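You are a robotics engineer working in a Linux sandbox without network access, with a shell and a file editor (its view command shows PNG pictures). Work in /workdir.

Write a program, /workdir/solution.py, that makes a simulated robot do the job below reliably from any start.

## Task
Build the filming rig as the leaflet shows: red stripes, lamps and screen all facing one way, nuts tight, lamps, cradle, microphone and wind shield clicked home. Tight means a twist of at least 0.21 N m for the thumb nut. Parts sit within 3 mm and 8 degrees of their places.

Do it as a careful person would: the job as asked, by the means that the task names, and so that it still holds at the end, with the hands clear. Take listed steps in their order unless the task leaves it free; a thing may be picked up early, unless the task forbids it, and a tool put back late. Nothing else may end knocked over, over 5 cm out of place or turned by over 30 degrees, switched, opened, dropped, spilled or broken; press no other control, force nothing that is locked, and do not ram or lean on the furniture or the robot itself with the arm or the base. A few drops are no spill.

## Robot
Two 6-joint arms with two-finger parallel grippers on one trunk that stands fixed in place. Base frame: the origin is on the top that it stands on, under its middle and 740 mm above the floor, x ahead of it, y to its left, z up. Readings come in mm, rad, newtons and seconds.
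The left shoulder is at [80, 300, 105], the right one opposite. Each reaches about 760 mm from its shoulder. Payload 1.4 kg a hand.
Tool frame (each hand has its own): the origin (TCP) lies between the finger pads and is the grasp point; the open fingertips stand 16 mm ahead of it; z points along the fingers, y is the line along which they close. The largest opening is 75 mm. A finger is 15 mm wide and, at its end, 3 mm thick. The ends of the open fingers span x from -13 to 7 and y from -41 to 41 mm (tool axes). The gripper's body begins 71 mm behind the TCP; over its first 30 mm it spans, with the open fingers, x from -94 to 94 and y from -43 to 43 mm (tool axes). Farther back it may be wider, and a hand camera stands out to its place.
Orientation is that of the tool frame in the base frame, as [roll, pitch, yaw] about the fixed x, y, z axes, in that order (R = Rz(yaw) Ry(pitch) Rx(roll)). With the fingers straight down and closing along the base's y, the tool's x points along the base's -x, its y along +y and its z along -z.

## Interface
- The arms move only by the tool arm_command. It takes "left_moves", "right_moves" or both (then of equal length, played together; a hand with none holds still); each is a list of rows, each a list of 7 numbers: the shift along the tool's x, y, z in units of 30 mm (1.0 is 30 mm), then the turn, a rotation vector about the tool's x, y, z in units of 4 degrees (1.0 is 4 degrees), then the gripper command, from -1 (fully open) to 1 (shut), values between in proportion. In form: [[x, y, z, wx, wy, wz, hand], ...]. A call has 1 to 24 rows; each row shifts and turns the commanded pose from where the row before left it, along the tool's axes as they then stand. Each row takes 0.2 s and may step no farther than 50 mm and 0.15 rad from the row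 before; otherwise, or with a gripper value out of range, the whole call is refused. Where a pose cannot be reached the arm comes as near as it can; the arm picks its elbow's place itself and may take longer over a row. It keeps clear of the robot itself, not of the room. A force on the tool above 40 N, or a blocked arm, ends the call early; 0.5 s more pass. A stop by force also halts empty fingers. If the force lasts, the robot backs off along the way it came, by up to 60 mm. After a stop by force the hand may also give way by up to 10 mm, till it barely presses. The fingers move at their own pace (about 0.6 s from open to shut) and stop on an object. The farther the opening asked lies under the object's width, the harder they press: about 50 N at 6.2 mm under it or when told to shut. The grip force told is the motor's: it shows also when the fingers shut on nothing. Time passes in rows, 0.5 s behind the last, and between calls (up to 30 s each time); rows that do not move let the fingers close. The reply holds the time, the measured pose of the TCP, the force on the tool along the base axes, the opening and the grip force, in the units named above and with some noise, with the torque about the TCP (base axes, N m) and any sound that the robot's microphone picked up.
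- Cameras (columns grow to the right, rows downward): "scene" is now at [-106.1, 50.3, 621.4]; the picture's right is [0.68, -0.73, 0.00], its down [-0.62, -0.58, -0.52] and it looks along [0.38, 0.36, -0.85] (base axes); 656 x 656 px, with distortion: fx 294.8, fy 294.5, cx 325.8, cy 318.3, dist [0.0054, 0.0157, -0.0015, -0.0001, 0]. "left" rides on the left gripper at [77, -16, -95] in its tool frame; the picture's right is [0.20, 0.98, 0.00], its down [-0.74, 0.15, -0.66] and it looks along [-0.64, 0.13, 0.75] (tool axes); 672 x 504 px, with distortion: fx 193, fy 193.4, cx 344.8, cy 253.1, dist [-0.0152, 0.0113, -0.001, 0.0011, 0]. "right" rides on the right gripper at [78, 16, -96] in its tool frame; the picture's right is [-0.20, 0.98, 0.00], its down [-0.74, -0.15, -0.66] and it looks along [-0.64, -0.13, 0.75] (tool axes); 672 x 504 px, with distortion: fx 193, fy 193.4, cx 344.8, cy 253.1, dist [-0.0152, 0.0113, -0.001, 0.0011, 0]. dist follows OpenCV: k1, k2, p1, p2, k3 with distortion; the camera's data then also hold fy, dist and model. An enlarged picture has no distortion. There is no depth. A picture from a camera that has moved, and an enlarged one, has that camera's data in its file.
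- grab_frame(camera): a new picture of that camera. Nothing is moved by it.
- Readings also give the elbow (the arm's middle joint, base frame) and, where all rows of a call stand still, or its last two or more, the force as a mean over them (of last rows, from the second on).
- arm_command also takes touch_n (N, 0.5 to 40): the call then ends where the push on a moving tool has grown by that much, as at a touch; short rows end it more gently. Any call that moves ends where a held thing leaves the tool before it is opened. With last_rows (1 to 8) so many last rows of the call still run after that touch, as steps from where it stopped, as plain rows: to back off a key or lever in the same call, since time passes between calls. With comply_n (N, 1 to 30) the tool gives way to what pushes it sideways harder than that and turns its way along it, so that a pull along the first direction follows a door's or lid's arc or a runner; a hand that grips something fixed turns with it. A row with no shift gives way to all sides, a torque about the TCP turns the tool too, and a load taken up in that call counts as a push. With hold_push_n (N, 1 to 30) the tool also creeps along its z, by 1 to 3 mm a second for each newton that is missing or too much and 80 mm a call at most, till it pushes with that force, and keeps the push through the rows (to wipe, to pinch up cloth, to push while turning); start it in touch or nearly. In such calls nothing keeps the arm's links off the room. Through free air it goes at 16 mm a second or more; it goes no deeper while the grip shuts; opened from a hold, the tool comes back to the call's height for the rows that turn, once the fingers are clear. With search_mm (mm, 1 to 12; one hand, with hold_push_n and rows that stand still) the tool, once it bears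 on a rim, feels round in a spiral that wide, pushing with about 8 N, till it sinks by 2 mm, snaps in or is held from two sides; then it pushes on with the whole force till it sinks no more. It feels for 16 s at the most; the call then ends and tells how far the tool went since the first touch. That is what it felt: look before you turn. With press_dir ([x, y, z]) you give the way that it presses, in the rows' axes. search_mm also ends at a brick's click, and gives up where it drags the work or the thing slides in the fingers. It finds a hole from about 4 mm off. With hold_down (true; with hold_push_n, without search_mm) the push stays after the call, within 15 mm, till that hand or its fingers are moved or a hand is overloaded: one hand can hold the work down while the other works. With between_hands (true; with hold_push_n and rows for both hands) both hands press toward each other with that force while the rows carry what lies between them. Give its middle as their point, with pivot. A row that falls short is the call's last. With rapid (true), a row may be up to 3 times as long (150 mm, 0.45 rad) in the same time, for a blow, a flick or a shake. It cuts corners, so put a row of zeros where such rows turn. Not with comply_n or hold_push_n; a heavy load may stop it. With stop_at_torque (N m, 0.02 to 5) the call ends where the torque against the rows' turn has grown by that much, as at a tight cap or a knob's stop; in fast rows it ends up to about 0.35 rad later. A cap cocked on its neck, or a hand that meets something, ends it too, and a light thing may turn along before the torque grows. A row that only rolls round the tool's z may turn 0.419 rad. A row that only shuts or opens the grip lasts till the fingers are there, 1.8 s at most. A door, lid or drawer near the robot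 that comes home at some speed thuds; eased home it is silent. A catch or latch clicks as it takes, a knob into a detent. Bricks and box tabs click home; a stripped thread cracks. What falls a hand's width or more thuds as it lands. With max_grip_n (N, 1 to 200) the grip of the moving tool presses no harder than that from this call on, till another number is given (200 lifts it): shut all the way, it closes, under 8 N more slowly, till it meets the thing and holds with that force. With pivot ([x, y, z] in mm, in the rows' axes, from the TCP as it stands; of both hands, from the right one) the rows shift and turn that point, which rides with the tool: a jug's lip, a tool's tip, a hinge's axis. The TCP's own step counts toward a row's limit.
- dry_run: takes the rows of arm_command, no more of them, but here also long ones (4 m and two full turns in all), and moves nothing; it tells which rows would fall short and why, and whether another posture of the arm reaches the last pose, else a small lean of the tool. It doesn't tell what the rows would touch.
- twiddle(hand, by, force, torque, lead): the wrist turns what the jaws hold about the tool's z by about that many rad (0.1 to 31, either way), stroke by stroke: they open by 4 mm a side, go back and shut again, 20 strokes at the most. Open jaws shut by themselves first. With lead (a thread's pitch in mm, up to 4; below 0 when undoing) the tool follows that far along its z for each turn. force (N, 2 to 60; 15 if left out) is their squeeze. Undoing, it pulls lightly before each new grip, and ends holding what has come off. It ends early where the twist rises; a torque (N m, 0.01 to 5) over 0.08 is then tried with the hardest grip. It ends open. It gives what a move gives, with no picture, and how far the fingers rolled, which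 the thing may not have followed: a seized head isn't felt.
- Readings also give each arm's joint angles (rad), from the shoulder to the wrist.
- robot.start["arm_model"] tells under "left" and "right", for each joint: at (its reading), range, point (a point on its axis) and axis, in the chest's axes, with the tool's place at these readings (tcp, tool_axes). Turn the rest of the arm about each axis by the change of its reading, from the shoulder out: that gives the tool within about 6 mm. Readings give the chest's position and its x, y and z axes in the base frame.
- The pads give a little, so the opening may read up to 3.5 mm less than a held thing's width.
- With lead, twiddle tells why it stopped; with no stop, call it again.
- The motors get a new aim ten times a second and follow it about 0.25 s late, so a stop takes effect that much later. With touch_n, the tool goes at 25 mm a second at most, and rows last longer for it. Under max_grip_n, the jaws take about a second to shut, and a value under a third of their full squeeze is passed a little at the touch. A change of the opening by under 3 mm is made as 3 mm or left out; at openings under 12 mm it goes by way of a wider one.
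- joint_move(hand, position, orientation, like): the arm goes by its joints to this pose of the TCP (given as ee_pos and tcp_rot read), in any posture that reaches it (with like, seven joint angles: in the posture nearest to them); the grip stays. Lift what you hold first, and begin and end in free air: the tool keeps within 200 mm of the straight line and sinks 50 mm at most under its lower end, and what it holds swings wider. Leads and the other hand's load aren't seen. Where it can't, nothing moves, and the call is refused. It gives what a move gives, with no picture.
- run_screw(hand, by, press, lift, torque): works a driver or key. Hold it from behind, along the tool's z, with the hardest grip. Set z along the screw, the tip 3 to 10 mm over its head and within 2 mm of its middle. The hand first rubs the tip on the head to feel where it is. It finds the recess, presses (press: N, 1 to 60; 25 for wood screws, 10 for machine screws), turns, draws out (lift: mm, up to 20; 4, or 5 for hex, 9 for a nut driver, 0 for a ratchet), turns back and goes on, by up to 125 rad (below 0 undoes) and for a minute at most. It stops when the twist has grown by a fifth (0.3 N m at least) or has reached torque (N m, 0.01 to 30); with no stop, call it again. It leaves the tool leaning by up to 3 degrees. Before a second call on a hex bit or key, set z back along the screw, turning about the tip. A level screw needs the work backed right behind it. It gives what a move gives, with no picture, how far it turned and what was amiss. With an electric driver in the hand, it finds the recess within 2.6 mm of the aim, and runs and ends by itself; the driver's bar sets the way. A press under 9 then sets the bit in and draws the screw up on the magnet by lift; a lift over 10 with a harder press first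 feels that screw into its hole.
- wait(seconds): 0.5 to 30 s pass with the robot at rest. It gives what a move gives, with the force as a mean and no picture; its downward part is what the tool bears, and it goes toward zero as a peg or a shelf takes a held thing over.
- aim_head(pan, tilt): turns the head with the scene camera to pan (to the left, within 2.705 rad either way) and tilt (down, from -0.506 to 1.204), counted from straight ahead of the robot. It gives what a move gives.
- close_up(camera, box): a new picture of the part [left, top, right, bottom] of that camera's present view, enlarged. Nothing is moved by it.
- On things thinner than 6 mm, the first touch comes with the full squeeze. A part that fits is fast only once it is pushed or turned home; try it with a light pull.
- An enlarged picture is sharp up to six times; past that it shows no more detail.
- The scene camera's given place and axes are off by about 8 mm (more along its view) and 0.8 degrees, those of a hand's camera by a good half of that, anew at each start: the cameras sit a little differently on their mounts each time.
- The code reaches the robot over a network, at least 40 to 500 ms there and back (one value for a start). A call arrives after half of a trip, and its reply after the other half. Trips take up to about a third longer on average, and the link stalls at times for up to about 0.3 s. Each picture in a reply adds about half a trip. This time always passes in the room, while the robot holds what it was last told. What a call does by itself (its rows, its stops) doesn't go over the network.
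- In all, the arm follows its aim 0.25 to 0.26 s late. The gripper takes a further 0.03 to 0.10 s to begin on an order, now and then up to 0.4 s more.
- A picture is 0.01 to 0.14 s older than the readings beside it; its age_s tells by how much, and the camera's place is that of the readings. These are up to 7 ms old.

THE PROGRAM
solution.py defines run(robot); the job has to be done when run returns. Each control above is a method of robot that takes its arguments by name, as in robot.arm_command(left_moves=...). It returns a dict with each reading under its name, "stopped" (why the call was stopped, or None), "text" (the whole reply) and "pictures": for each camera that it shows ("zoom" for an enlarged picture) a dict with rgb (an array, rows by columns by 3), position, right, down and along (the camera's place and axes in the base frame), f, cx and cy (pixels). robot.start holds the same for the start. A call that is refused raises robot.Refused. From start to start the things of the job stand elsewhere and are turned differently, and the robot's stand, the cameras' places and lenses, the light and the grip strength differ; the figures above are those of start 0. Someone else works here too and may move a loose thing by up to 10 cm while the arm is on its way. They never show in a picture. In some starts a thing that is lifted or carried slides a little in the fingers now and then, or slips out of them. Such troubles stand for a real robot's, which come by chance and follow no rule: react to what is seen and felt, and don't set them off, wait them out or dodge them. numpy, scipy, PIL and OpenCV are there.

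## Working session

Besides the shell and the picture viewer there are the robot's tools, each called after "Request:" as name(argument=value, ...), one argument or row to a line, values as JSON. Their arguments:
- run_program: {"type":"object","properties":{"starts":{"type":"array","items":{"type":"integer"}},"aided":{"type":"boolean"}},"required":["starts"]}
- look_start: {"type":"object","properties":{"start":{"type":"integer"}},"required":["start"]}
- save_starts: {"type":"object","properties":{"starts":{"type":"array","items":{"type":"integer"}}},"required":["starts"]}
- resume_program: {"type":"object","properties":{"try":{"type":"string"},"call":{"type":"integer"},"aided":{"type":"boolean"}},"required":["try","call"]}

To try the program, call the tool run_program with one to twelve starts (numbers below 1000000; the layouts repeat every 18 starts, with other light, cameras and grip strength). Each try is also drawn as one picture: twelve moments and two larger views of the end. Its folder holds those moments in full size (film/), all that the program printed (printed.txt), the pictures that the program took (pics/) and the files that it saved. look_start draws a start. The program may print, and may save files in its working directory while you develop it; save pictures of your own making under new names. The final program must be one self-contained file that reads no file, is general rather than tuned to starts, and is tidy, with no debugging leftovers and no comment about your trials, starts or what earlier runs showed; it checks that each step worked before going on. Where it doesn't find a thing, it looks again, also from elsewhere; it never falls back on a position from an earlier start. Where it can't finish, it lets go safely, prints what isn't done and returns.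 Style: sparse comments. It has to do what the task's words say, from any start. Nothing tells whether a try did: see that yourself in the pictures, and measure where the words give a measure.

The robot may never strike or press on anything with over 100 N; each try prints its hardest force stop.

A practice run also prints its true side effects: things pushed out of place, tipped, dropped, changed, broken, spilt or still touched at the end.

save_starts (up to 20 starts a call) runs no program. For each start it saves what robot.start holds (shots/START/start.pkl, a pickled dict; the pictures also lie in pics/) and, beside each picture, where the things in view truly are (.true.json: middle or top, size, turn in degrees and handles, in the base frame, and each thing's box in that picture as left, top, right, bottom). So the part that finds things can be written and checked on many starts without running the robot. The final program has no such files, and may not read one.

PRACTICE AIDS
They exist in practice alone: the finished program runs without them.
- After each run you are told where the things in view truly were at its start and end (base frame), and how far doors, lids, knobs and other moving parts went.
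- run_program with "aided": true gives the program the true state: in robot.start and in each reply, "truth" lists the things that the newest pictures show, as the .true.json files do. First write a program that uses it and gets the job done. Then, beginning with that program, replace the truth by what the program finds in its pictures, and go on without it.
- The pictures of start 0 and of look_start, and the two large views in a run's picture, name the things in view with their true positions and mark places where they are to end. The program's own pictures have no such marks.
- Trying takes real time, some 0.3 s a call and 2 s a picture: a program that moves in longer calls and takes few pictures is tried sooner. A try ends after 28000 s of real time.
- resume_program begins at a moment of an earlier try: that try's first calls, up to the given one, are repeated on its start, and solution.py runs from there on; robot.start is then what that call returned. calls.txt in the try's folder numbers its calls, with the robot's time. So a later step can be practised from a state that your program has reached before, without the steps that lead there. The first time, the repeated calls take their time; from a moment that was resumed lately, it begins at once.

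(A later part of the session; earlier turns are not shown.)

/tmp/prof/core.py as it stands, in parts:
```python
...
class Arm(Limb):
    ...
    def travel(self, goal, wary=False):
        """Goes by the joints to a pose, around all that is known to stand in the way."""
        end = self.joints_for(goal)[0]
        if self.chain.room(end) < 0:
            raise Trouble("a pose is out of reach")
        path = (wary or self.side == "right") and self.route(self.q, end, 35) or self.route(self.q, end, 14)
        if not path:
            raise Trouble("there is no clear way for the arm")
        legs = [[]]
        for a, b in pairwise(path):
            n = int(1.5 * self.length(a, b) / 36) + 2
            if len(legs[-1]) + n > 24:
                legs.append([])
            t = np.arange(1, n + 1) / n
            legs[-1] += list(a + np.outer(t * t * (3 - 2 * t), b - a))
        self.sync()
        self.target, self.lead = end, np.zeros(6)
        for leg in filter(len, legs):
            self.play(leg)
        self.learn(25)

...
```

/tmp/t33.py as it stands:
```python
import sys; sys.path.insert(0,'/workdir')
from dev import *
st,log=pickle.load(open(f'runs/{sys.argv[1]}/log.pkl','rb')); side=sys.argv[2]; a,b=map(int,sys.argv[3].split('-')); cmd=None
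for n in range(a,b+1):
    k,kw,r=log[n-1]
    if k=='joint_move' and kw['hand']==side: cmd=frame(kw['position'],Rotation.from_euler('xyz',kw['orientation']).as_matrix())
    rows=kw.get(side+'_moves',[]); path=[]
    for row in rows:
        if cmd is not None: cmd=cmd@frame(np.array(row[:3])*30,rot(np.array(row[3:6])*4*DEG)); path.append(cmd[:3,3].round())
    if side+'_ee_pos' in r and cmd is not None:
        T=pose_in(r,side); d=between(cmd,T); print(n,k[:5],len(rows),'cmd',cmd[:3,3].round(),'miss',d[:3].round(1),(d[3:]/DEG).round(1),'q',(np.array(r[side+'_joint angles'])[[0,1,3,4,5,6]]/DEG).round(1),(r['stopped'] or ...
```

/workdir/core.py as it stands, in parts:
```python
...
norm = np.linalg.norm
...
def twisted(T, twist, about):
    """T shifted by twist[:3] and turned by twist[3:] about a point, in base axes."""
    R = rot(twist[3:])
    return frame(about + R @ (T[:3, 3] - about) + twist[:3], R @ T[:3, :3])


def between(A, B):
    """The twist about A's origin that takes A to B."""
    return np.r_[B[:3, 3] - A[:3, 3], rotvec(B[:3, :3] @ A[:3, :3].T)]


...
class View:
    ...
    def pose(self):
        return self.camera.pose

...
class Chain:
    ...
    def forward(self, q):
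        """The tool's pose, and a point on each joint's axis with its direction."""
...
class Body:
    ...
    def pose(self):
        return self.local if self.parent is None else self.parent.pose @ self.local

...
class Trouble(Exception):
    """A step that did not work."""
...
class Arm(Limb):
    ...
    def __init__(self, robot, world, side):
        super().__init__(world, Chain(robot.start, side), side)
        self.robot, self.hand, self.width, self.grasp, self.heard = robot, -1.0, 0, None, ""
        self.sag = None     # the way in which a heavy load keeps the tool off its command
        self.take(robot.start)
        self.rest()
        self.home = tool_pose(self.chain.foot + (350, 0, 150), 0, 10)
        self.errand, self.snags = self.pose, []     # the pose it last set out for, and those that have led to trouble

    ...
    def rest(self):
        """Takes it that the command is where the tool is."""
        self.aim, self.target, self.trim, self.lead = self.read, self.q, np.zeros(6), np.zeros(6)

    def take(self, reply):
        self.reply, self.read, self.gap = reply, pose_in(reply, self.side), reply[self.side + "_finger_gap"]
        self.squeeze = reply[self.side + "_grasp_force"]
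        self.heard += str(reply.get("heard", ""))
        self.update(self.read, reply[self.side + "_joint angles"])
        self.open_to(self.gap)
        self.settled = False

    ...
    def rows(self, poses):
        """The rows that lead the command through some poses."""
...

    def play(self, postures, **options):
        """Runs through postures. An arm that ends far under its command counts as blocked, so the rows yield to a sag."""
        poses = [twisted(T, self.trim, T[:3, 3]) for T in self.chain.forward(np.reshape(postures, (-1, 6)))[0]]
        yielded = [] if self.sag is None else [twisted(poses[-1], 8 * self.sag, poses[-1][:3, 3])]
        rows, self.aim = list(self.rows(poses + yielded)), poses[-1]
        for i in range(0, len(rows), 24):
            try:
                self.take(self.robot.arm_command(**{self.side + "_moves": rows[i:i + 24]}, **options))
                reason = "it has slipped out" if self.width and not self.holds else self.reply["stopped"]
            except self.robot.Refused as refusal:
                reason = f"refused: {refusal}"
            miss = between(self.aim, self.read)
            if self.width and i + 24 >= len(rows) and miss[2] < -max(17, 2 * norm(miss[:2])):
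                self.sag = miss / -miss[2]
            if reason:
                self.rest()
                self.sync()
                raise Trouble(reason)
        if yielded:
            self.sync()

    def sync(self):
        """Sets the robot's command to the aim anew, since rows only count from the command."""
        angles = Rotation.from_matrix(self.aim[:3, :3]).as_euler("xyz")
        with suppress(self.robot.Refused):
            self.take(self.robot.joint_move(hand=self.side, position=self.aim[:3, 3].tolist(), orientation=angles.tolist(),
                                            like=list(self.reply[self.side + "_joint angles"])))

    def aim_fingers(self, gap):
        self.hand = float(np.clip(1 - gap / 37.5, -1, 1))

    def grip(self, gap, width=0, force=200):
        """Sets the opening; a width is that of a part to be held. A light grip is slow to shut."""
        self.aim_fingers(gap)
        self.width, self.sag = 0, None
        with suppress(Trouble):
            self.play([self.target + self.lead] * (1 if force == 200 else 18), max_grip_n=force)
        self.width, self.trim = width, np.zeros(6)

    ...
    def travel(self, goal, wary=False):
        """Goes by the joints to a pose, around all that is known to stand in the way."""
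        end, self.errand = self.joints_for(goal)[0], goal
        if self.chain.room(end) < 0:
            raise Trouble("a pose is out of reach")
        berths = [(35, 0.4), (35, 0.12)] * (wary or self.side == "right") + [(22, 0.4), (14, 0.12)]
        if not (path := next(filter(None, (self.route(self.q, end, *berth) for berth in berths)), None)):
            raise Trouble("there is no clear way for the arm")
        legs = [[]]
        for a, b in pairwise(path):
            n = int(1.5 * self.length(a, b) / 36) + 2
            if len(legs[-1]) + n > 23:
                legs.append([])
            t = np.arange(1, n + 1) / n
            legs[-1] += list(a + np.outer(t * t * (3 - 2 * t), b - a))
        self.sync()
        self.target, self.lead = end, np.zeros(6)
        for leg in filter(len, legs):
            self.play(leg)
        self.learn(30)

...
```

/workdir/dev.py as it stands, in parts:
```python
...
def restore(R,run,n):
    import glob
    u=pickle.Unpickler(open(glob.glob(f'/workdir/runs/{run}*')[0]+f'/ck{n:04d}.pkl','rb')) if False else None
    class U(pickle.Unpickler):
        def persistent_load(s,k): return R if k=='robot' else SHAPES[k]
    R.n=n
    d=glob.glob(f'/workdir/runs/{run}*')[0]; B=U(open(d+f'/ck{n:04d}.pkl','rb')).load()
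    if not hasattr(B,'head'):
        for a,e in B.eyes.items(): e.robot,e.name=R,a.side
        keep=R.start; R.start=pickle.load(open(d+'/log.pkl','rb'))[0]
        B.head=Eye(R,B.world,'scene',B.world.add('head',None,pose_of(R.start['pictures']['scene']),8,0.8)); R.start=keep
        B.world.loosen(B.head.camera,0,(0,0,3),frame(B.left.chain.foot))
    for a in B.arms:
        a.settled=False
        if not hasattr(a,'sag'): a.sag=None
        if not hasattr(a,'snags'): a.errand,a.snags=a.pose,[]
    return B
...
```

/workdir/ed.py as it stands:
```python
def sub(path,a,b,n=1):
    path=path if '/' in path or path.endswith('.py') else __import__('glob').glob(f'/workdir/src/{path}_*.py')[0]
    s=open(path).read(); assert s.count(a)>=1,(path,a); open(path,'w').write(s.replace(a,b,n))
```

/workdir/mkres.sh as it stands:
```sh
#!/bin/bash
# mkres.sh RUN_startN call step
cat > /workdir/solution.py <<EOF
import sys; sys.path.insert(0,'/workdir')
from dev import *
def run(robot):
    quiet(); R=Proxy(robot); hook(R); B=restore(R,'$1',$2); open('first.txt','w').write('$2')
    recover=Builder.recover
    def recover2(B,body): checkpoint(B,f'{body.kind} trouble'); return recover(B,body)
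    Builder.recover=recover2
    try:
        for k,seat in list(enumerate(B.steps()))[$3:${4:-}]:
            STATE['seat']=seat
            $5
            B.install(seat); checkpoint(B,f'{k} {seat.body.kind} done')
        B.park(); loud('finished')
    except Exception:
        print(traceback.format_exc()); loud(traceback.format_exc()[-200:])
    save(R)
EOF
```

Request:
resume_program(
  try="031_start1001",
  call=1002,
  aided=true,
)

```text
start 1001: the program ran to its end; ended at 1760 s after 20 calls; force stops 0; side effects: none; picture: runs/034_start1001/film.png
truly, at the start (base frame, mm): rig base middle [240.0, 400.0, 61.0], turned 90.0 degrees; cross bar middle [396.0, 402.0, 7.0], turned 104.0 degrees; spacer tube middle [254.0, 692.0, 44.0], turned 82.0 degrees; battery pack middle [172.0, 58.0, 31.0], turned 62.0 degrees; warm filter middle [216.0, 34.0, 35.0], turned 62.0 degrees; spacer tube middle [263.0, 753.0, 44.0], turned 82.0 degrees; battery pack middle [218.0, 142.0, 31.0], turned 62.0 degrees; warm filter middle [261.0, 119.0, 35.0], turned 62.0 degrees; smartphone middle [141.0, 708.0, 40.0], turned 82.0 degrees; shutter remote middle [433.0, 179.0, 9.0], turned 90.0 degrees; thumb nut middle [446.0, 601.0, 8.0], turned 71.0 degrees; video lamp middle [116.0, 88.0, 44.0], turned 62.0 degrees; thumb nut middle [342.0, 639.0, 8.0], turned 54.0 degrees; video lamp middle [161.0, 173.0, 44.0], turned 62.0 degrees; phone cradle middle [195.0, 700.0, 45.0], turned 82.0 degrees; stick microphone middle [246.0, 630.0, 49.0], turned 82.0 degrees
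truly, at the end (base frame, mm): rig base middle [240.0, 400.0, 61.0], turned 90.0 degrees; cross bar middle [200.0, 400.0, 99.0], turned 90.0 degrees; spacer tube middle [200.0, 324.0, 52.0], turned 60.0 degrees; battery pack middle [183.0, 535.0, 155.0], turned 90.0 degrees; warm filter middle [212.0, 535.0, 151.0], turned 91.0 degrees; spacer tube middle [200.0, 475.0, 52.0], turned 61.0 degrees; battery pack middle [183.0, 265.0, 155.0], turned 90.0 degrees; warm filter middle [212.0, 265.0, 151.0], turned 90.0 degrees; smartphone middle [200.0, 400.0, 170.0], turned 90.0 degrees; thumb nut middle [200.0, 475.0, 113.0], turned 73.0 degrees; video lamp middle [196.0, 265.0, 130.0], turned 90.0 degrees; thumb nut middle [200.0, 325.0, 113.0], turned 9.0 degrees; video lamp middle [196.0, 535.0, 130.0], turned 90.0 degrees; phone cradle middle [200.0, 400.0, 131.0], turned 90.0 degrees; stick microphone middle [270.0, 350.0, 55.0], turned 15.0 degrees; wind shield middle [270.0, 350.0, 91.0], turned 120.0 degrees
finished
```

```bash
cd /workdir; cut -c1-200 runs/034_start1001/dev.txt | head -80; cp core.py solution.py
```

```text
  [1004] t1721 make_out/look_from_above/travel at [158. 413. 254.] F [ 0.  0. -1.] gap 18.4 0.1
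  [1005] t1723 make_out/look_from_above/travel at [149. 402. 206.] F [ 1. -0.  2.] gap 18.4 0.1
   [1008] fit base+15 0.73 moved [ 0.9 -1.1 -0.5] 0.2deg 0.5s
   [1009] fit base+15 0.73 moved [-0.1  0.1  0.3] 0.0deg 0.5s
   [1009] fit phone+0 0.20 moved [0.9 1.3 0.1] 0.4deg 0.2s
   [1009] fit phone+0 0.20 moved [ 2.6 -0.9  0.6] 1.6deg 0.2s
   [1009] fit phone+0 0.18 moved [ 2.6 -1.7  5.4] 8.1deg 0.3s
   [1009] fit phone+0 0.23 moved [ 2.5 -4.5 13. ] 13.9deg 0.3s
   [1009] fit phone+0 0.08 moved [0.1 0.2 1.9] 2.3deg 0.4s
   [1009] fit phone+0 0.08 moved [-0.1 -1.3  1. ] 1.4deg 0.4s
   [1009] fit phone+0 0.07 moved [0.2 0.6 1.1] 2.0deg 0.4s
   [1009] fit phone+0 0.08 moved [-0.   1.2  1.2] 2.5deg 0.4s
   [1009] fit phone+0 0.94 moved [ 0.5  6.1 -4.7] 3.2deg 0.1s
   [1009] fit phone+0 0.94 moved [ 0.4 -0.5  0.3] 1.1deg 0.1s
   [1009] fit phone+0 0.94 moved [ 0.4 -0.5  0.3] 1.1deg 0.1s
   [1009] fit phone+0 0.94 moved [-0.2  0.4 -0.4] 0.2deg 0.1s
   [1009] fit phone+0 0.94 moved [ 0.2 -0.1  0.1] 0.0deg 0.1s
   [1009] fit phone+0 0.94 moved [ 0.2 -0.1  0.1] 0.0deg 0.1s
   [1009] fit phone+0 0.66 moved [-1.4  1.   0. ] 1.8deg 0.3s
   [1009] fit phone+0 0.59 moved [-0.3  0.4 -0.4] 0.2deg 0.4s
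   [1009] fit phone+0 0.59 moved [-0.1  0.4 -0.4] 0.1deg 0.3s
   [1009] fit phone+0 0.68 moved [-0.1  0.1  0.1] 0.3deg 0.3s
   [1009] fit phone+0 0.59 moved [-0.   0.   0.1] 0.3deg 0.3s
   [1009] fit phone+0 0.59 moved [ 0.2 -0.1  0.1] 0.3deg 0.3s
   [1009] agreement phone 0.96
  [1011] t1739 make_out/look_from_above/travel at [153. 384. 202.] F [-1.  1.  1.] gap 18.4 0.1
   [1013] fit base+15 0.72 moved [ 0.9 -0.6 -0.3] 0.2deg 0.6s
   [1014] fit base+15 0.72 moved [-0.1  0.1  0.2] 0.0deg 0.5s
   [1014] fit phone+0 0.92 moved [-0.1  0.2  0.1] 0.9deg 0.1s
   [1014] fit phone+0 0.92 moved [-0.1  0.2  0.1] 0.9deg 0.1s
   [1014] fit phone+0 0.93 moved [ 0.2  0.5 -0.1] 1.0deg 0.1s
   [1014] fit phone+0 0.62 moved [-0.7 -0.8 -0.2] 1.8deg 0.3s
   [1014] fit phone+0 0.43 moved [-3.7 -0.2  1.2] 2.3deg 0.3s
   [1014] fit phone+0 0.53 moved [-0.2 -0.3 -0.1] 1.2deg 0.3s
   [1014] fit phone+0 0.53 moved [-0.7 -0.9 -0. ] 1.2deg 0.3s
   [1014] fit phone+0 0.53 moved [-0.1 -0.3 -0. ] 1.2deg 0.3s
   [1014] fit phone+0 0.53 moved [-0.7 -0.8 -0.1] 1.2deg 0.3s
   [1014] agreement phone 0.97
  [1016] t1748 look_at/look_from_above/travel at [149. 397. 206.] F [-1. -0.  1.] gap 18.4 0.0
   [1018] fit base+15 0.77 moved [ 0.2 -1.1 -1.2] 0.3deg 0.6s
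   [1018] fit phone+0 0.91 moved [ 0.5  0.  -0.2] 0.3deg 0.0s
   [1019] fit base+15 0.79 moved [-0.1  0.1  0.2] 0.0deg 0.5s
   [1019] fit phone+0 0.91 moved [-0.5  0.2  0.2] 0.7deg 0.1s
   [1019] agreement phone 0.69
   [1019] fit phone+0 0.91 moved [ 0.9 -0.2 -0.4] 0.4deg 0.2s
   [1019] agreement phone 0.94
== [1019] t=1749 15 phone done
  [1021] t1758 run/park/travel at [409. 300. 147.] F [-4.  0. -3.] gap 18.4 0.2
finished
```

```bash
cd /workdir; sed -i 's/k,kw,r=log\[n-1\]/k,kw,r=log[n-1-(int(sys.argv[4]) if len(sys.argv)>4 else 0)]/' /tmp/t33.py; python3 /tmp/t33.py 033_start1007 right 986-1060 985 | grep -v " wait " | cut -c1-230; cat runs/032_start1007/printed.txt | head -12
```

```text
986 joint 0 cmd [344.  35. 179.] miss [ -0.9  -3.1 -11.1] [-1.5  1.5 -0.2] q [ 52.3  -7.5 141.9 -37.   91.1 -23.4] 
987 arm_c 17 cmd [181. 252. 332.] miss [  1.5  -2.4 -18.1] [-3.1  0.8 -0.1] q [72.9 20.9 64.4 23.7 73.3 -4.2] 
991 joint 0 cmd [181. 252. 332.] miss [  1.4  -2.4 -17.8] [-3.1  0.7 -0.1] q [72.9 20.9 64.3 23.6 73.4 -4.2] 
992 arm_c 4 cmd [181. 253. 289.] miss [  1.2  -2.4 -20.6] [-3.4  0.8 -0.6] q [73.  18.6 78.4 11.9 73.7 -3.6] 
993 joint 0 cmd [180. 254. 297.] miss [  1.4  -1.9 -26. ] [-4.2  1.  -0.5] q [73.1 18.6 78.3 11.3 73.7 -3.6] 
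996 arm_c 3 cmd [181. 253. 288.] miss [  0.2  -1.3 -19.9] [-3.4  0.8 -0.4] q [73.1 18.1 79.9  9.6 73.4 -3.6] 
997 joint 0 cmd [180. 254. 296.] miss [  1.8  -1.3 -25.9] [-4.   1.  -0.7] q [73.  18.1 80.1  8.7 73.5 -3.6] 
1001 arm_c 2 cmd [180. 252. 289.] miss [ -0.6  -1.7 -21.1] [-3.5  1.1 -0.1] q [73.  17.  83.   6.1 72.7 -3.2] stopped in row 2 (right hand): the arm w [180. 252. 297.] [180. 252. 289.]
1002 joint 0 cmd [180. 250. 268.] miss [-0.9  0.3  0.4] [0.1 0.  0.2] q [73.  16.9 83.   6.1 72.7 -3.2] 
1003 arm_c 5 cmd [179. 249. 280.] miss [-0.2 -2.  -7.6] [-1.3  0.4 -0. ] q [72.9 17.8 78.6 12.3 72.6 -3.1] 
1004 joint 0 cmd [179. 250. 288.] miss [ -0.   -2.7 -15.4] [-2.7  0.9 -0.2] q [72.9 17.8 78.4 12.5 72.7 -3.2] 
1006 arm_c 3 cmd [179. 248. 290.] miss [  0.1  -4.  -15.2] [-2.5  0.8 -0.2] q [72.8 18.5 75.2 17.1 72.7 -3.1] 
1007 joint 0 cmd [179. 249. 298.] miss [  1.   -4.6 -20.7] [-3.6  0.9 -0.3] q [72.8 18.5 74.9 17.2 72.9 -3.3] 
1009 joint 0 cmd [179. 249. 298.] miss [ -0.3  -4.2 -20.9] [-3.7  1.  -0.3] q [72.9 18.6 74.8 17.2 72.9 -3.3] 
1010 arm_c 5 cmd [183. 251. 338.] miss [  0.2  -1.6 -16.2] [-3.   0.7 -0.3] q [72.8 19.6 66.7 19.9 73.3 -3.4] 
1011 joint 0 cmd [183. 253. 346.] miss [  0.   -1.9 -22.3] [-4.   1.1 -0.1] q [72.8 19.8 66.3 19.8 73.  -3.4] 
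1014 joint 0 cmd [183. 253. 346.] miss [  0.1  -1.9 -22.4] [-4.   1.1 -0.2] q [72.8 19.8 66.3 19.9 73.  -3.4] 
1015 arm_c 4 cmd [183. 252. 296.] miss [ -0.9  -1.4 -23.1] [-3.6  1.1 -0.4] q [72.9 17.4 80.9  8.1 73.6 -3.2] 
1016 joint 0 cmd [183. 253. 304.] miss [  0.4  -1.5 -26.8] [-4.3  1.2 -0.3] q [72.7 17.4 80.4  7.8 73.2 -3.4] 
1019 arm_c 3 cmd [183. 252. 291.] miss [  0.1  -1.8 -22.1] [-3.7  1.2 -0.2] q [72.8 17.  82.5  6.5 73.3 -3.2] 
1020 joint 0 cmd [183. 252. 299.] miss [  0.2  -1.5 -25.3] [-4.   1.2 -0.1] q [72.7 16.9 82.5  5.6 73.  -3.4] 
1024 arm_c 2 cmd [183. 251. 289.] miss [ -0.3  -4.8 -35.1] [-6.2  1.9 -0.3] q [72.8 17.3 83.4  8.  73.5 -3.2] stopped in row 2 (right hand): the arm w [183. 252. 297.] [183. 251. 289.]
1025 joint 0 cmd [183. 246. 254.] miss [-1.5 -1.4 -4.8] [-0.9  0.3 -0. ] q [72.9 17.2 83.8  8.5 73.7 -3.1] 
1026 arm_c 7 cmd [182. 243. 281.] miss [  0.6  -3.8 -13.4] [-2.5  0.5 -0.2] q [72.7 19.1 73.8 20.7 73.9 -3.3] 
1027 joint 0 cmd [182. 244. 289.] miss [  1.1  -4.2 -19.7] [-3.8  0.8 -0.4] q [72.7 19.2 73.3 21.  74.  -3.4] 
1029 arm_c 4 cmd [183. 240. 305.] miss [ -0.6  -4.6 -13.6] [-2.5  0.6 -0.2] q [72.6 20.8 64.9 29.2 73.9 -3.4] 
1030 joint 0 cmd [182. 242. 313.] miss [ -0.9  -4.3 -19.3] [-3.5  1.1 -0. ] q [72.6 21.1 64.4 28.9 73.6 -3.3] 
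1032 joint 0 cmd [182. 242. 313.] miss [  0.   -4.3 -18.2] [-3.3  1.  -0.1] q [72.5 21.1 64.2 28.9 73.6 -3.3] 
1033 arm_c 4 cmd [183. 251. 337.] miss [  3.1  -1.1 -23. ] [-3.7  0.9 -0.6] q [72.6 19.7 67.6 19.8 73.8 -3.5] 
1034 joint 0 cmd [183. 253. 345.] miss [  1.7  -1.9 -25.7] [-4.3  1.  -0.6] q [72.8 19.9 66.9 19.6 73.8 -3.5] 
1037 joint 0 cmd [183. 253. 345.] miss [  1.6  -1.9 -25.4] [-4.3  1.  -0.5] q [72.8 19.9 66.8 19.6 73.8 -3.5] 
1038 arm_c 4 cmd [181. 253. 299.] miss [  1.8  -4.9 -36.5] [-6.4  1.7 -0.8] q [72.9 17.9 80.5 10.5 73.6 -3.3] stopped in row 4 (right hand): the arm w [183. 255. 333.] [181. 254. 316.] [180. 254. 307.] [181. 253. 299.]
1039 joint 0 cmd [182. 248. 262.] miss [  0.   -3.1 -12.8] [-2.5  0.6 -0.3] q [72.9 18.2 81.  12.2 74.1 -3.2] 
1040 arm_c 7 cmd [183. 243. 286.] miss [ -0.4  -3.8 -16.3] [-2.9  0.8 -0.3] q [72.7 20.9 69.2 25.8 74.3 -3.3] 
1041 joint 0 cmd [183. 244. 294.] miss [  1.   -3.4 -20. ] [-3.4  0.8 -0.3] q [72.7 20.8 68.8 25.4 74.3 -3.4] 
1043 arm_c 3 cmd [184. 241. 305.] miss [ -0.3  -3.7 -18.3] [-2.9  0.7 -0.4] q [72.7 22.8 61.5 32.7 74.5 -3.3] 
1044 joint 0 cmd [184. 242. 313.] miss [  1.6  -4.  -20.1] [-3.6  0.9 -0.4] q [72.5 23.2 60.  33.1 74.3 -3.5] 
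1046 joint 0 cmd [184. 242. 313.] miss [  0.3  -3.7 -18.4] [-3.4  0.8 -0.2] q [72.7 23.1 59.9 33.1 74.3 -3.4] 
1047 arm_c 5 cmd [182. 252. 337.] miss [  1.5  -0.4 -24.2] [-3.9  1.  -0.5] q [72.9 20.  67.4 19.8 73.7 -3.3] 
1048 joint 0 cmd [182. 253. 345.] miss [  2.   -1.7 -28. ] [-4.6  1.2 -0.6] q [72.8 20.  66.9 19.7 73.7 -3.4] 
1051 joint 0 cmd [182. 253. 345.] miss [  2.1  -1.4 -27.2] [-4.5  1.1 -0.6] q [72.9 20.  66.8 19.7 73.7 -3.4] 
1052 arm_c 4 cmd [180. 253. 300.] miss [  0.1  -0.4 -25.2] [-4.1  1.1 -0.2] q [73.1 17.6 80.2  8.4 73.2 -3.3] 
1053 joint 0 cmd [180. 253. 308.] miss [  1.5  -1.5 -29.2] [-4.8  1.3 -0.4] q [72.9 17.4 80.2  8.2 73.1 -3.3] 
1056 arm_c 3 cmd [181. 252. 294.] miss [  0.   -3.7 -27.3] [-4.6  1.5 -0. ] q [72.9 16.8 83.   6.6 73.1 -3.3] stopped in row 3 (right hand): the arm w [180. 253. 307.] [181. 253. 302.] [181. 252. 294.]
1057 joint 0 cmd [181. 249. 267.] miss [-0.5  0.1  0.3] [ 0.1  0.  -0.1] q [72.9 16.8 83.   6.5 73.  -3.2] 
1058 arm_c 5 cmd [181. 247. 279.] miss [-1.  -2.4 -8.2] [-1.3  0.5  0.1] q [72.8 17.5 78.8 12.7 72.9 -3.2] 
1059 joint 0 cmd [181. 248. 287.] miss [ -0.7  -3.4 -14.9] [-2.7  0.9  0.1] q [72.8 17.6 78.4 13.2 73.  -3.2] 
  jm miss [  0.9  -2.7 -14.9] dt 1.1 None
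{} n 3 tail 0 miss [  0.9   1.  -24.2] dt 1.2 None
  jm miss [  0.2  -2.7 -17.2] dt 1.2 None
   [993] REFUSED arm_command row 1 steps farther than a row can; nothing moved
refused row 1 steps farther than a row can; nothing moved
  jm miss [  0.3  -2.8 -16.8] dt 1.1 None
   [995] STOP stopped in row 10 (right hand): the arm was blocked; the commanded pose is now the measured one
{} n 10 tail 0 miss [ -0.1  -1.8 -43.9] dt 3.1 stopped in row 10 (right hand): the arm was blocked; the commanded pose is now the measured one
  jm miss [  0.5  -2.4 -13.9] dt 1.2 None
   [997] STOP stopped in row 7 (right hand): the arm was blocked; the commanded pose is now the measured one
{} n 3 tail 4 miss [ -0.3  -1.1 -42.3] dt 2.6 stopped in row 7 (right hand): the arm was blocked; the commanded pose is now the measured one
  jm miss [  0.5  -3.2 -14.8] dt 1.2 None
```

```bash
cd /workdir; python3 - <<'E'
from ed import sub
import re
s=open('src/55_motion.py').read()
a=s.index('    def play(self'); b=s.index('    def aim_fingers')
s=s[:a]+'''    def play(self, postures, **options):
        """Runs through postures. Rows that end far above a sagging tool count as blocked, so it goes by the joints."""
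        poses = [twisted(T, self.trim, T[:3, 3]) for T in self.chain.forward(np.reshape(postures, (-1, 6)))[0]]
        while self.sags and not options and poses and self.command(poses[:4][-1]):
            self.check(self.reply["stopped"])
            poses = poses[4:]
        rows, self.aim = list(self.rows(poses)), [self.aim, *poses][-1]
        for i in range(0, len(rows), 24):
            try:
                self.take(self.robot.arm_command(**{self.side + "_moves": rows[i:i + 24]}, **options))
                self.check(self.reply["stopped"])
            except self.robot.Refused as refusal:
                self.check(f"refused: {refusal}")

    def check(self, stopped):
        miss = between(self.aim, self.read)
        self.sags |= bool(self.width and -50 < miss[2] < -max(17, 2 * norm(miss[:2])))
        if reason := "it has slipped out" if self.width and not self.holds else stopped:
            self.rest()
            self.sync()
            raise Trouble(reason)

    def command(self, pose):
        """Sets the robot's command to a pose, by a move of the joints, unless that is refused."""
        angles = Rotation.from_matrix(pose[:3, :3]).as_euler("xyz")
        with suppress(self.robot.Refused):
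            self.take(self.robot.joint_move(hand=self.side, position=pose[:3, 3].tolist(), orientation=angles.tolist(),
                                            like=list(self.reply[self.side + "_joint angles"])))
            self.aim = pose
            return True

    def sync(self):
        """Sets the robot's command to the aim anew, since rows only count from the command."""
        self.command(self.aim)

'''+s[b:]
s=s.replace('''        self.robot, self.hand, self.width, self.grasp, self.heard = robot, -1.0, 0, None, ""
        self.sag = None     # the way in which a heavy load keeps the tool off its command
''','''        self.robot, self.hand, self.width, self.grasp, self.heard, self.sags = robot, -1.0, 0, None, "", False
''').replace("self.width, self.sag = 0, None","self.width, self.sags = 0, False").replace("len(legs[-1]) + n > 23","len(legs[-1]) + n > 24")
open('src/55_motion.py','w').write(s)
s=open('dev.py').read().replace("if not hasattr(a,'sag'): a.sag=None","if not hasattr(a,'sags'): a.sags=False"); open('dev.py','w').write(s)
E
./build.sh; sed -n '/def rows/,/def aim_fingers/p' core.py | head -20; ./mkres.sh 031_start1007 985 15
```

```text
    def rows(self, poses):
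        """The rows that lead the command through some poses."""
        for start, end in pairwise([self.aim, *poses]):
            twist = between(start, end)
            n = int(max(norm(twist[:3]) / 48, norm(twist[3:]) / 0.145)) + 1
            for a, b in pairwise(twisted(start, twist * k / n, start[:3, 3]) for k in range(n + 1)):
                step = inv(a) @ b
                yield [float(v) for v in (*step[:3, 3] / 30, *rotvec(step[:3, :3]) / (4 * DEG), self.hand)]

    def play(self, postures, **options):
        """Runs through postures. Rows that end far above a sagging tool count as blocked, so it goes by the joints."""
        poses = [twisted(T, self.trim, T[:3, 3]) for T in self.chain.forward(np.reshape(postures, (-1, 6)))[0]]
        while self.sags and not options and poses and self.command(poses[:4][-1]):
            self.check(self.reply["stopped"])
            poses = poses[4:]
        rows, self.aim = list(self.rows(poses)), [self.aim, *poses][-1]
        for i in range(0, len(rows), 24):
            try:
                self.take(self.robot.arm_command(**{self.side + "_moves": rows[i:i + 24]}, **options))
                self.check(self.reply["stopped"])
```

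Request:
resume_program(
  try="031_start1007",
  call=985,
  aided=true,
)

```text
start 1007: the program ran to its end; ended at 1591 s after 48 calls; force stops 0; side effects: none; picture: runs/035_start1007/film.png
truly, at the start (base frame, mm): rig base middle [240.0, 300.0, 61.0], turned 90.0 degrees; cross bar middle [390.0, 327.0, 7.0], turned 77.0 degrees; spacer tube middle [237.0, 628.0, 44.0], turned 80.0 degrees; battery pack middle [228.0, -65.0, 31.0], turned 104.0 degrees; warm filter middle [276.0, -53.0, 35.0], turned 104.0 degrees; spacer tube middle [247.0, 689.0, 44.0], turned 80.0 degrees; battery pack middle [205.0, 28.0, 31.0], turned 104.0 degrees; warm filter middle [253.0, 40.0, 35.0], turned 104.0 degrees; smartphone middle [124.0, 647.0, 40.0], turned 80.0 degrees; shutter remote middle [367.0, -29.0, 9.0], turned 90.0 degrees; thumb nut middle [232.0, 485.0, 8.0], turned 111.0 degrees; video lamp middle [166.0, -80.0, 44.0], turned 104.0 degrees; thumb nut middle [333.0, 573.0, 8.0], turned 64.0 degrees; video lamp middle [143.0, 13.0, 44.0], turned 104.0 degrees; phone cradle middle [178.0, 638.0, 45.0], turned 80.0 degrees; stick microphone middle [227.0, 567.0, 49.0], turned 80.0 degrees
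truly, at the end (base frame, mm): rig base middle [240.0, 300.0, 61.0], turned 90.0 degrees; cross bar middle [200.0, 300.0, 99.0], turned 90.0 degrees; spacer tube middle [201.0, 225.0, 52.0], turned 30.0 degrees; battery pack middle [183.0, 435.0, 155.0], turned 90.0 degrees; warm filter middle [212.0, 435.0, 151.0], turned 90.0 degrees; battery pack middle [184.0, 165.0, 155.0], turned 90.0 degrees; warm filter middle [213.0, 165.0, 151.0], turned 90.0 degrees; smartphone middle [200.0, 299.0, 170.0], turned 90.0 degrees; thumb nut middle [200.0, 375.0, 113.0], turned 70.0 degrees; video lamp middle [197.0, 165.0, 130.0], turned 90.0 degrees; thumb nut middle [200.0, 225.0, 113.0], turned -20.0 degrees; video lamp middle [196.0, 435.0, 130.0], turned 90.0 degrees; phone cradle middle [200.0, 300.0, 131.0], turned 90.0 degrees; stick microphone middle [270.0, 250.0, 55.0], turned -15.0 degrees; wind shield middle [270.0, 250.0, 91.0], turned 115.0 degrees; lamp holder middle [206.0, -21.0, 10.0], turned 104.0 degrees
finished
```

```bash
cd /workdir; cp core.py solution.py; grep -v "fit " runs/035_start1007/dev.txt | cut -c1-200 | head -60
```

```text
  [987] t1534 set_in/approach/travel at [193. 237. 274.] F [1. 4. 1.] gap 8.3 50.3 OFF [-0.3 -5.3 81.8] [-2.2  0.1 -0.2]
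  [992] t1540 set_in/approach/travel at [193. 240. 227.] F [1. 3. 0.] gap 8.3 50.1 OFF [ 0.4 -2.8 34.8] [-2.3  0.1 -0.2]
  [995] t1543 line_up/move/follow at [192. 240. 230.] F [ 0.  0. -2.] gap 8.3 50.0 OFF [-1.  -0.1 39.6] [-0.3  0.3  0.2]
  [999] t1547 line_up/move/follow at [192. 240. 228.] F [ 0.  2. -0.] gap 8.3 50.2 OFF [-1.5 -0.1 37.4] [-0.1  0.1 -0. ]
  [1003] t1550 line_up/move/follow at [192. 240. 226.] F [ 1.  1. -1.] gap 8.3 50.2 OFF [-1.1  0.1 35.8] [0.1 0.2 0.2]
  [1005] t1552 line_up/move/follow at [193. 239. 226.] F [ 0.  1. -1.] gap 8.3 49.8 OFF [-0.9 -0.1 35.9] [0.1 0.2 0.2]
  [1007] t1554 line_up/move/follow at [193. 239. 225.] F [-0. -0. -3.] gap 8.3 49.7 OFF [-0.2 -0.2 35.2] [-0.  -0.1  0. ]
  [1010] t1557 lower/move/follow at [193. 240. 217.] F [ 0.  1. -1.] gap 8.3 50.3 OFF [-0.1  0.3 27. ] [ 0.2 -0.1  0. ]
  [1011] t1558 lower/move/follow at [193. 240. 210.] F [0. 2. 0.] gap 8.3 49.9 OFF [ 0.1  0.  19.5] [ 0.2 -0.1  0. ]
  [1012] t1559 lower/move/follow at [193. 239. 202.] F [-0.  1. -1.] gap 8.3 50.0 OFF [ 0.2 -0.3 12.5] [ 0.2 -0.2 -0.1]
  [1013] t1560 lower/move/follow at [194. 239. 196.] F [ 2.  2. -1.] gap 8.3 49.7 OFF [ 0.9 -0.9  5.9] [ 0.2 -0.1 -0.1]
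  [1018] t1564 set_in/lower/follow at [193. 239. 193.] F [-1.  2. -1.] gap 8.3 49.7 OFF [-0.1 -0.9  3.1] [ 0.3 -0.2 -0. ]
  [1019] t1565 set_in/move/follow at [191. 238. 190.] F [0. 4. 1.] gap 8.3 50.4 OFF [-1.7 -1.4  0.2] [-0.   0.1 -0.1]
  [1020] t1566 set_in/move/follow at [192. 239. 191.] F [-1. -4. -5.] gap 8.3 50.2 OFF [-1.  -0.7  1.2] [ 0.2 -0.3 -0.1]
  [1021] t1567 set_in/let_go/grip at [194. 242. 201.] F [1. 3. 0.] gap 18.2 0.1
  [1022] t1569 rise/move/follow at [193. 243. 230.] F [-0.  1.  0.] gap 18.2 0.2
   [1025] agreement phone 0.96
   [1025] agreement phone 0.96
== [1025] t=1570 15 phone done
  [1027] t1574 run/park/travel at [193. 243. 251.] F [-2. -2. -2.] gap 18.2 0.1
  [1029] t1582 run/park/travel at [ 411. -299.  149.] F [1. 1. 1.] gap 18.2 0.0
  [1032] t1589 run/park/travel at [410. 301. 149.] F [-1. -1. -1.] gap 20.2 0.1
finished
```

```bash
cd /workdir; cat build.sh; sed -n 1,250p core.py | head -270; python3 -m pyflakes core.py 2>&1 | head; awk 'length>140' core.py | wc -l; wc -l core.py
```

```text
#!/bin/bash
cd /workdir; cat src/*.py > core.py
"""Builds the filming rig, mostly with the left arm.

The arm's readings are only roughly true, so every part is found by fitting its edges to the hand
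camera's pictures, and a held part is steered by where it is seen relative to its seat.
Lengths are in mm. In a part's frame x is its front, z is up and the origin is at its underside.
"""
from contextlib import contextmanager, suppress
from dataclasses import dataclass, replace
from functools import cache, partial
from itertools import pairwise, product

import cv2
import numpy as np
from scipy.linalg import block_diag
from scipy.spatial import ConvexHull
from scipy.spatial.transform import Rotation

EX, EY, EZ = np.eye(3)
DEG = np.pi / 180
norm = np.linalg.norm


def unit(v):
    v = np.asarray(v, float)
    return v / np.maximum(norm(v, axis=-1, keepdims=True), 1e-9)


def rot(w):
    return cv2.Rodrigues(np.asarray(w, float))[0]


def rotvec(R):
    return Rotation.from_matrix(R).as_rotvec()


def frame(p=(0, 0, 0), R=None, yaw=0.0):
    T = np.eye(4)
    T[:3, :3] = rot(EZ * yaw * DEG) if R is None else R
    T[:3, 3] = p
    return T


def inv(T):
    return frame(-T[:3, :3].T @ T[:3, 3], T[:3, :3].T)


def apply(T, points):
    return np.asarray(points, float) @ T[:3, :3].T + T[:3, 3]


def shifted(T, d):
    return frame(T[:3, 3] + d, T[:3, :3])


def twisted(T, twist, about):
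    """T shifted by twist[:3] and turned by twist[3:] about a point, in base axes."""
    R = rot(twist[3:])
    return frame(about + R @ (T[:3, 3] - about) + twist[:3], R @ T[:3, :3])


def between(A, B):
    """The twist about A's origin that takes A to B."""
    return np.r_[B[:3, 3] - A[:3, 3], rotvec(B[:3, :3] @ A[:3, :3].T)]


def carrier(T):
    """Takes a twist in T's own frame to one about the base frame's origin."""
    R = T[:3, :3]
    return np.block([[R, np.cross(np.eye(3), T[:3, 3]) @ R], [np.zeros((3, 3)), R]])


def yaw_of(T):
    return np.arctan2(T[1, 0], T[0, 0]) / DEG


def lean_of(T):
    return np.arccos(np.clip(T[2, 2], -1, 1)) / DEG


def wrap(angle, period=360.0):
    return (angle + period / 2) % period - period / 2
PAINTS = ("any", "dark", "grey", "light", "red", "wood", "blue", "orange", "brass", "yellow", "pale yellow", "mint", "glass")


def polygon(r, z, sides):
    a = (np.arange(sides) + 0.5) * 2 * np.pi / sides
    return np.c_[r * np.cos(a), r * np.sin(a), np.full(sides, z)]


class Shape:
    """Edges to look for, and convex solids that hide what is behind them."""

    def __init__(self, step=1.5, pitch=6.0, bevel=0.0):
        self.step, self.pitch, self.bevel = step, pitch, bevel
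        self.rows, self.solids, self.barrels, self.domes = [], [], [], []
        self.corners, self.skin = np.zeros((0, 3)), np.zeros((0, 3))

    def edge(self, points, along, inward, face, other_face, paint):
        """inward points from the edge into the face; other_face is the neighbouring face's normal."""
        n = len(points)
        parts = [np.broadcast_to(np.asarray(v, float), (n, 3)) for v in (points, along, inward, face, other_face)]
        self.rows.append(np.c_[np.hstack(parts), np.full(n, PAINTS.index(paint)), np.full(n, len(self.rows))])

    def line(self, a, b, inward, face, other_face, paint):
        a, b = np.asarray(a, float), np.asarray(b, float)
        n = int(np.clip(norm(b - a) / self.step, 2, 90))
        points = a + np.outer((np.arange(n) + 1) / (n + 1), b - a)
        self.edge(points, unit(b - a), inward, face, other_face, paint)

    def solid(self, corners):
        corners = np.asarray(corners, float)
        hull = ConvexHull(corners)
        self.solids.append((np.unique(hull.equations.round(5), axis=0), corners))
        self.corners = np.vstack([self.corners, corners])
        self.middle = (self.corners.min(0) + self.corners.max(0)) / 2
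        points = []
        for a, b, c in corners[hull.simplices]:
            n = int(2 * max(norm(b - a), norm(c - a), norm(c - b)) / self.pitch) + 1
            i, j = np.triu_indices(n + 1)
            points.append(a + np.outer(i, b - a) / n + np.outer(n - j, c - a) / n)
        points = np.vstack(points)
        spaced = np.unique(np.floor(points / self.pitch), axis=0, return_index=True)[1]
        self.skin = np.vstack([self.skin, corners, points[spaced]])
        return self

    def box(self, x, y, z, paint=None, skip=()):
        """skip names faces ("x-") or edges ("x-z+") that show no edge."""
        span = np.array([x, y, z], float)
        self.solid([(a, b, c) for a in x for b in y for c in z])
        for i, j, k in ((0, 1, 2), (0, 2, 1), (1, 2, 0)) if paint else ():
            for si, sj in ((0, 0), (0, 1), (1, 0), (1, 1)):
                names = "xyz"[i] + "-+"[si], "xyz"[j] + "-+"[sj]
                if not {names[0], names[1], names[0] + names[1]} & set(skip):
                    ends = np.zeros((2, 3))
                    ends[:, i], ends[:, j], ends[:, k] = span[i, si], span[j, sj], span[k]
                    ni, nj = np.eye(3)[i] * (2 * si - 1), np.eye(3)[j] * (2 * sj - 1)
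                    self.line(ends[0], ends[1], -nj, ni, nj, paint)
        return self

    def patch(self, x, y, z, paint, face=EZ):
        """A flat rectangle; the coordinate along its face's normal is a single number."""
        span = np.array([np.broadcast_to(v, 2) for v in (x, y, z)], float)
        i, j = np.flatnonzero(span[:, 0] != span[:, 1])
        for u, v in ((i, j), (j, i)):
            for side in (0, 1):
                ends = span.T.copy()
                ends[:, u] = span[u, side]
                self.line(ends[0], ends[1], np.eye(3)[u] * (1 - 2 * side), face, face, paint)
        return self

    def circle(self, r, centre, paint, face=EZ, rim=False):
        n = int(max(16, 2 * np.pi * r / self.step * 1.5)) // 4
        for quarter in range(4):
            a = (quarter + np.arange(n) / n) * np.pi / 2
            out = np.outer(np.cos(a), np.roll(face, 1)) + np.outer(np.sin(a), np.roll(face, 2))
            self.edge(centre + r * out, np.cross(face, out), -out, face, out if rim else face, paint)
        return self

    def rim(self, r, z, paint, sides, face=EZ):
        """The edges round one end of a prism."""
        ring = polygon(r, z, sides)
        for a, b in zip(ring, np.roll(ring, -1, 0)):
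            out = unit((a + b) * (1, 1, 0))
            self.line(a, b, -out, face, out, paint)
        return self

    def cylinder(self, r, z, paint=None, at=(0, 0), rims=(0, 1)):
        a = np.arange(12) * np.pi / 6
        self.solid([(at[0] + r * c, at[1] + r * s, h) for c, s in zip(np.cos(a), np.sin(a)) for h in z])
        if paint:
            self.barrels.append((r, z, at, PAINTS.index(paint)))
            for end in rims:
                self.circle(r, (*at, z[end]), paint, EZ * (2 * end - 1), rim=True)
        return self

    def dome(self, profile, paint, sides=48, squash=np.eye(3)):
        """A convex round body, given by (radius, height) pairs; only its outline is looked for."""
        self.domes.append((np.vstack([polygon(r, z, sides) for r, z in profile]) @ squash, PAINTS.index(paint)))
        return self.solid(np.vstack([polygon(r, z, 12) for r, z in profile]) @ squash)

    def outline(self, points, eye):
        middle = points.mean(0)
        p = (points - eye) @ np.linalg.svd([middle - eye])[2].T
        ring = points[ConvexHull(p[:, 1:] / np.abs(p[:, :1])).vertices]
        sides = np.roll(ring, -1, 0) - ring
        ends = np.cumsum(norm(sides, axis=1))
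        run = np.arange(0, ends[-1], self.step)
        i = np.searchsorted(ends, run)
        along = unit(sides[i])
        at = ring[i] + sides[i] - along * (ends[i] - run)[:, None]
        out = unit(np.cross(along, at - eye))
        out *= np.sign(((at - middle) * out).sum(1))[:, None]
        return at, along, out, np.floor(6 * run / ends[-1])

    def samples(self, eye):
        """Edge points that face the eye: point, tangent, way into the paint, outward normal, paint, edge."""
        t = np.vstack([np.zeros((0, 17)), *self.rows])
        ray = unit(eye - t[:, :3])
        first, second = (t[:, 9:12] * ray).sum(1), (t[:, 12:15] * ray).sum(1)
        flat = (t[:, 9:12] == t[:, 12:15]).all(1)
        inward = np.where(((second > first) & ~flat)[:, None], -t[:, 9:12], t[:, 6:9])
        sliver = (np.minimum(first, second) > 0) & (np.minimum(first, second) < 0.1)
        shown = (np.maximum(first, second) > np.where(t[:, 15] == PAINTS.index("glass"), 0.4, 0.12)) & ~sliver
        corner, across = t[:, 9:12] + t[:, 12:15], unit(np.cross(t[:, 3:6], ray))
        crest = np.where((first * second < 0)[:, None], across * np.sign((across * corner).sum(1))[:, None], unit(corner))
        t[:, :3] += self.bevel * (crest - corner) * ~flat[:, None]
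        out = [np.c_[t[:, :6], inward, unit(corner), t[:, 15:]][shown]]
        for k, (r, z, at, paint) in enumerate(self.barrels):
            d = eye[:2] - at
            if norm(d) > 1.2 * r:
                n = int(max(3, (z[1] - z[0]) / self.step))
                for side in (0, 1):
                    a = np.arctan2(d[1], d[0]) + (2 * side - 1) * np.arccos(r / norm(d))
                    o = np.array([np.cos(a), np.sin(a), 0])
                    rows = np.tile(np.r_[np.r_[at, 0] + r * o, EZ, -o, o, paint, len(self.rows) + 2 * k + side], (n, 1))
                    rows[:, 2] = np.linspace(z[0], z[1], n + 2)[1:-1]
                    out.append(rows)
        for points, paint in self.domes:
            at, along, normal, sector = self.outline(points, eye)
            out.append(np.c_[at, along, -normal, normal, np.full(len(at), paint), 900 + sector])
        return np.vstack(out)

    def hides(self, points, eye, margin):
        """Which points lie behind this shape's solids, grown by the margin; all in its own frame."""
        hidden = np.zeros(len(points), bool)
        for planes, _ in self.solids:
            a = points @ planes[:, :3].T + planes[:, 3] - margin
            b = planes[:, :3] @ eye + planes[:, 3] - margin
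            maybe = np.flatnonzero(~((a > 0) & (b > 0)).any(1) & ~hidden)
            a = a[maybe]
            cut = a / np.where(np.abs(a - b) < 1e-9, 1e-9, a - b)
            hidden[maybe] = np.where(a > 0, cut, 0).max(1) < np.where(b > 0, cut, 1).min(1)
        return hidden

    def distance(self, points, most=30.0):
        """The least distance of some points from this shape's solids; below zero inside."""
        for planes, corners in self.solids:
            near = ((points > corners.min(0) - most) & (points < corners.max(0) + most)).all(1)
            if near.any():
                beyond = np.maximum(points[near] - corners.max(0), corners.min(0) - points[near]).clip(0)
                gap = (points[near] @ planes[:, :3].T + planes[:, 3]).max(1)
                most = min(most, np.where(gap > 0, np.maximum(gap, norm(beyond, axis=1)), gap).min())
        return most


POSTS = [(-40, -75), (-40, 75)]
SOCKET, BRACKET = (30, -50), (30, 45)


def both(half, middle=0.0):
python3.13: No module named pyflakes
0
2418 core.py
```

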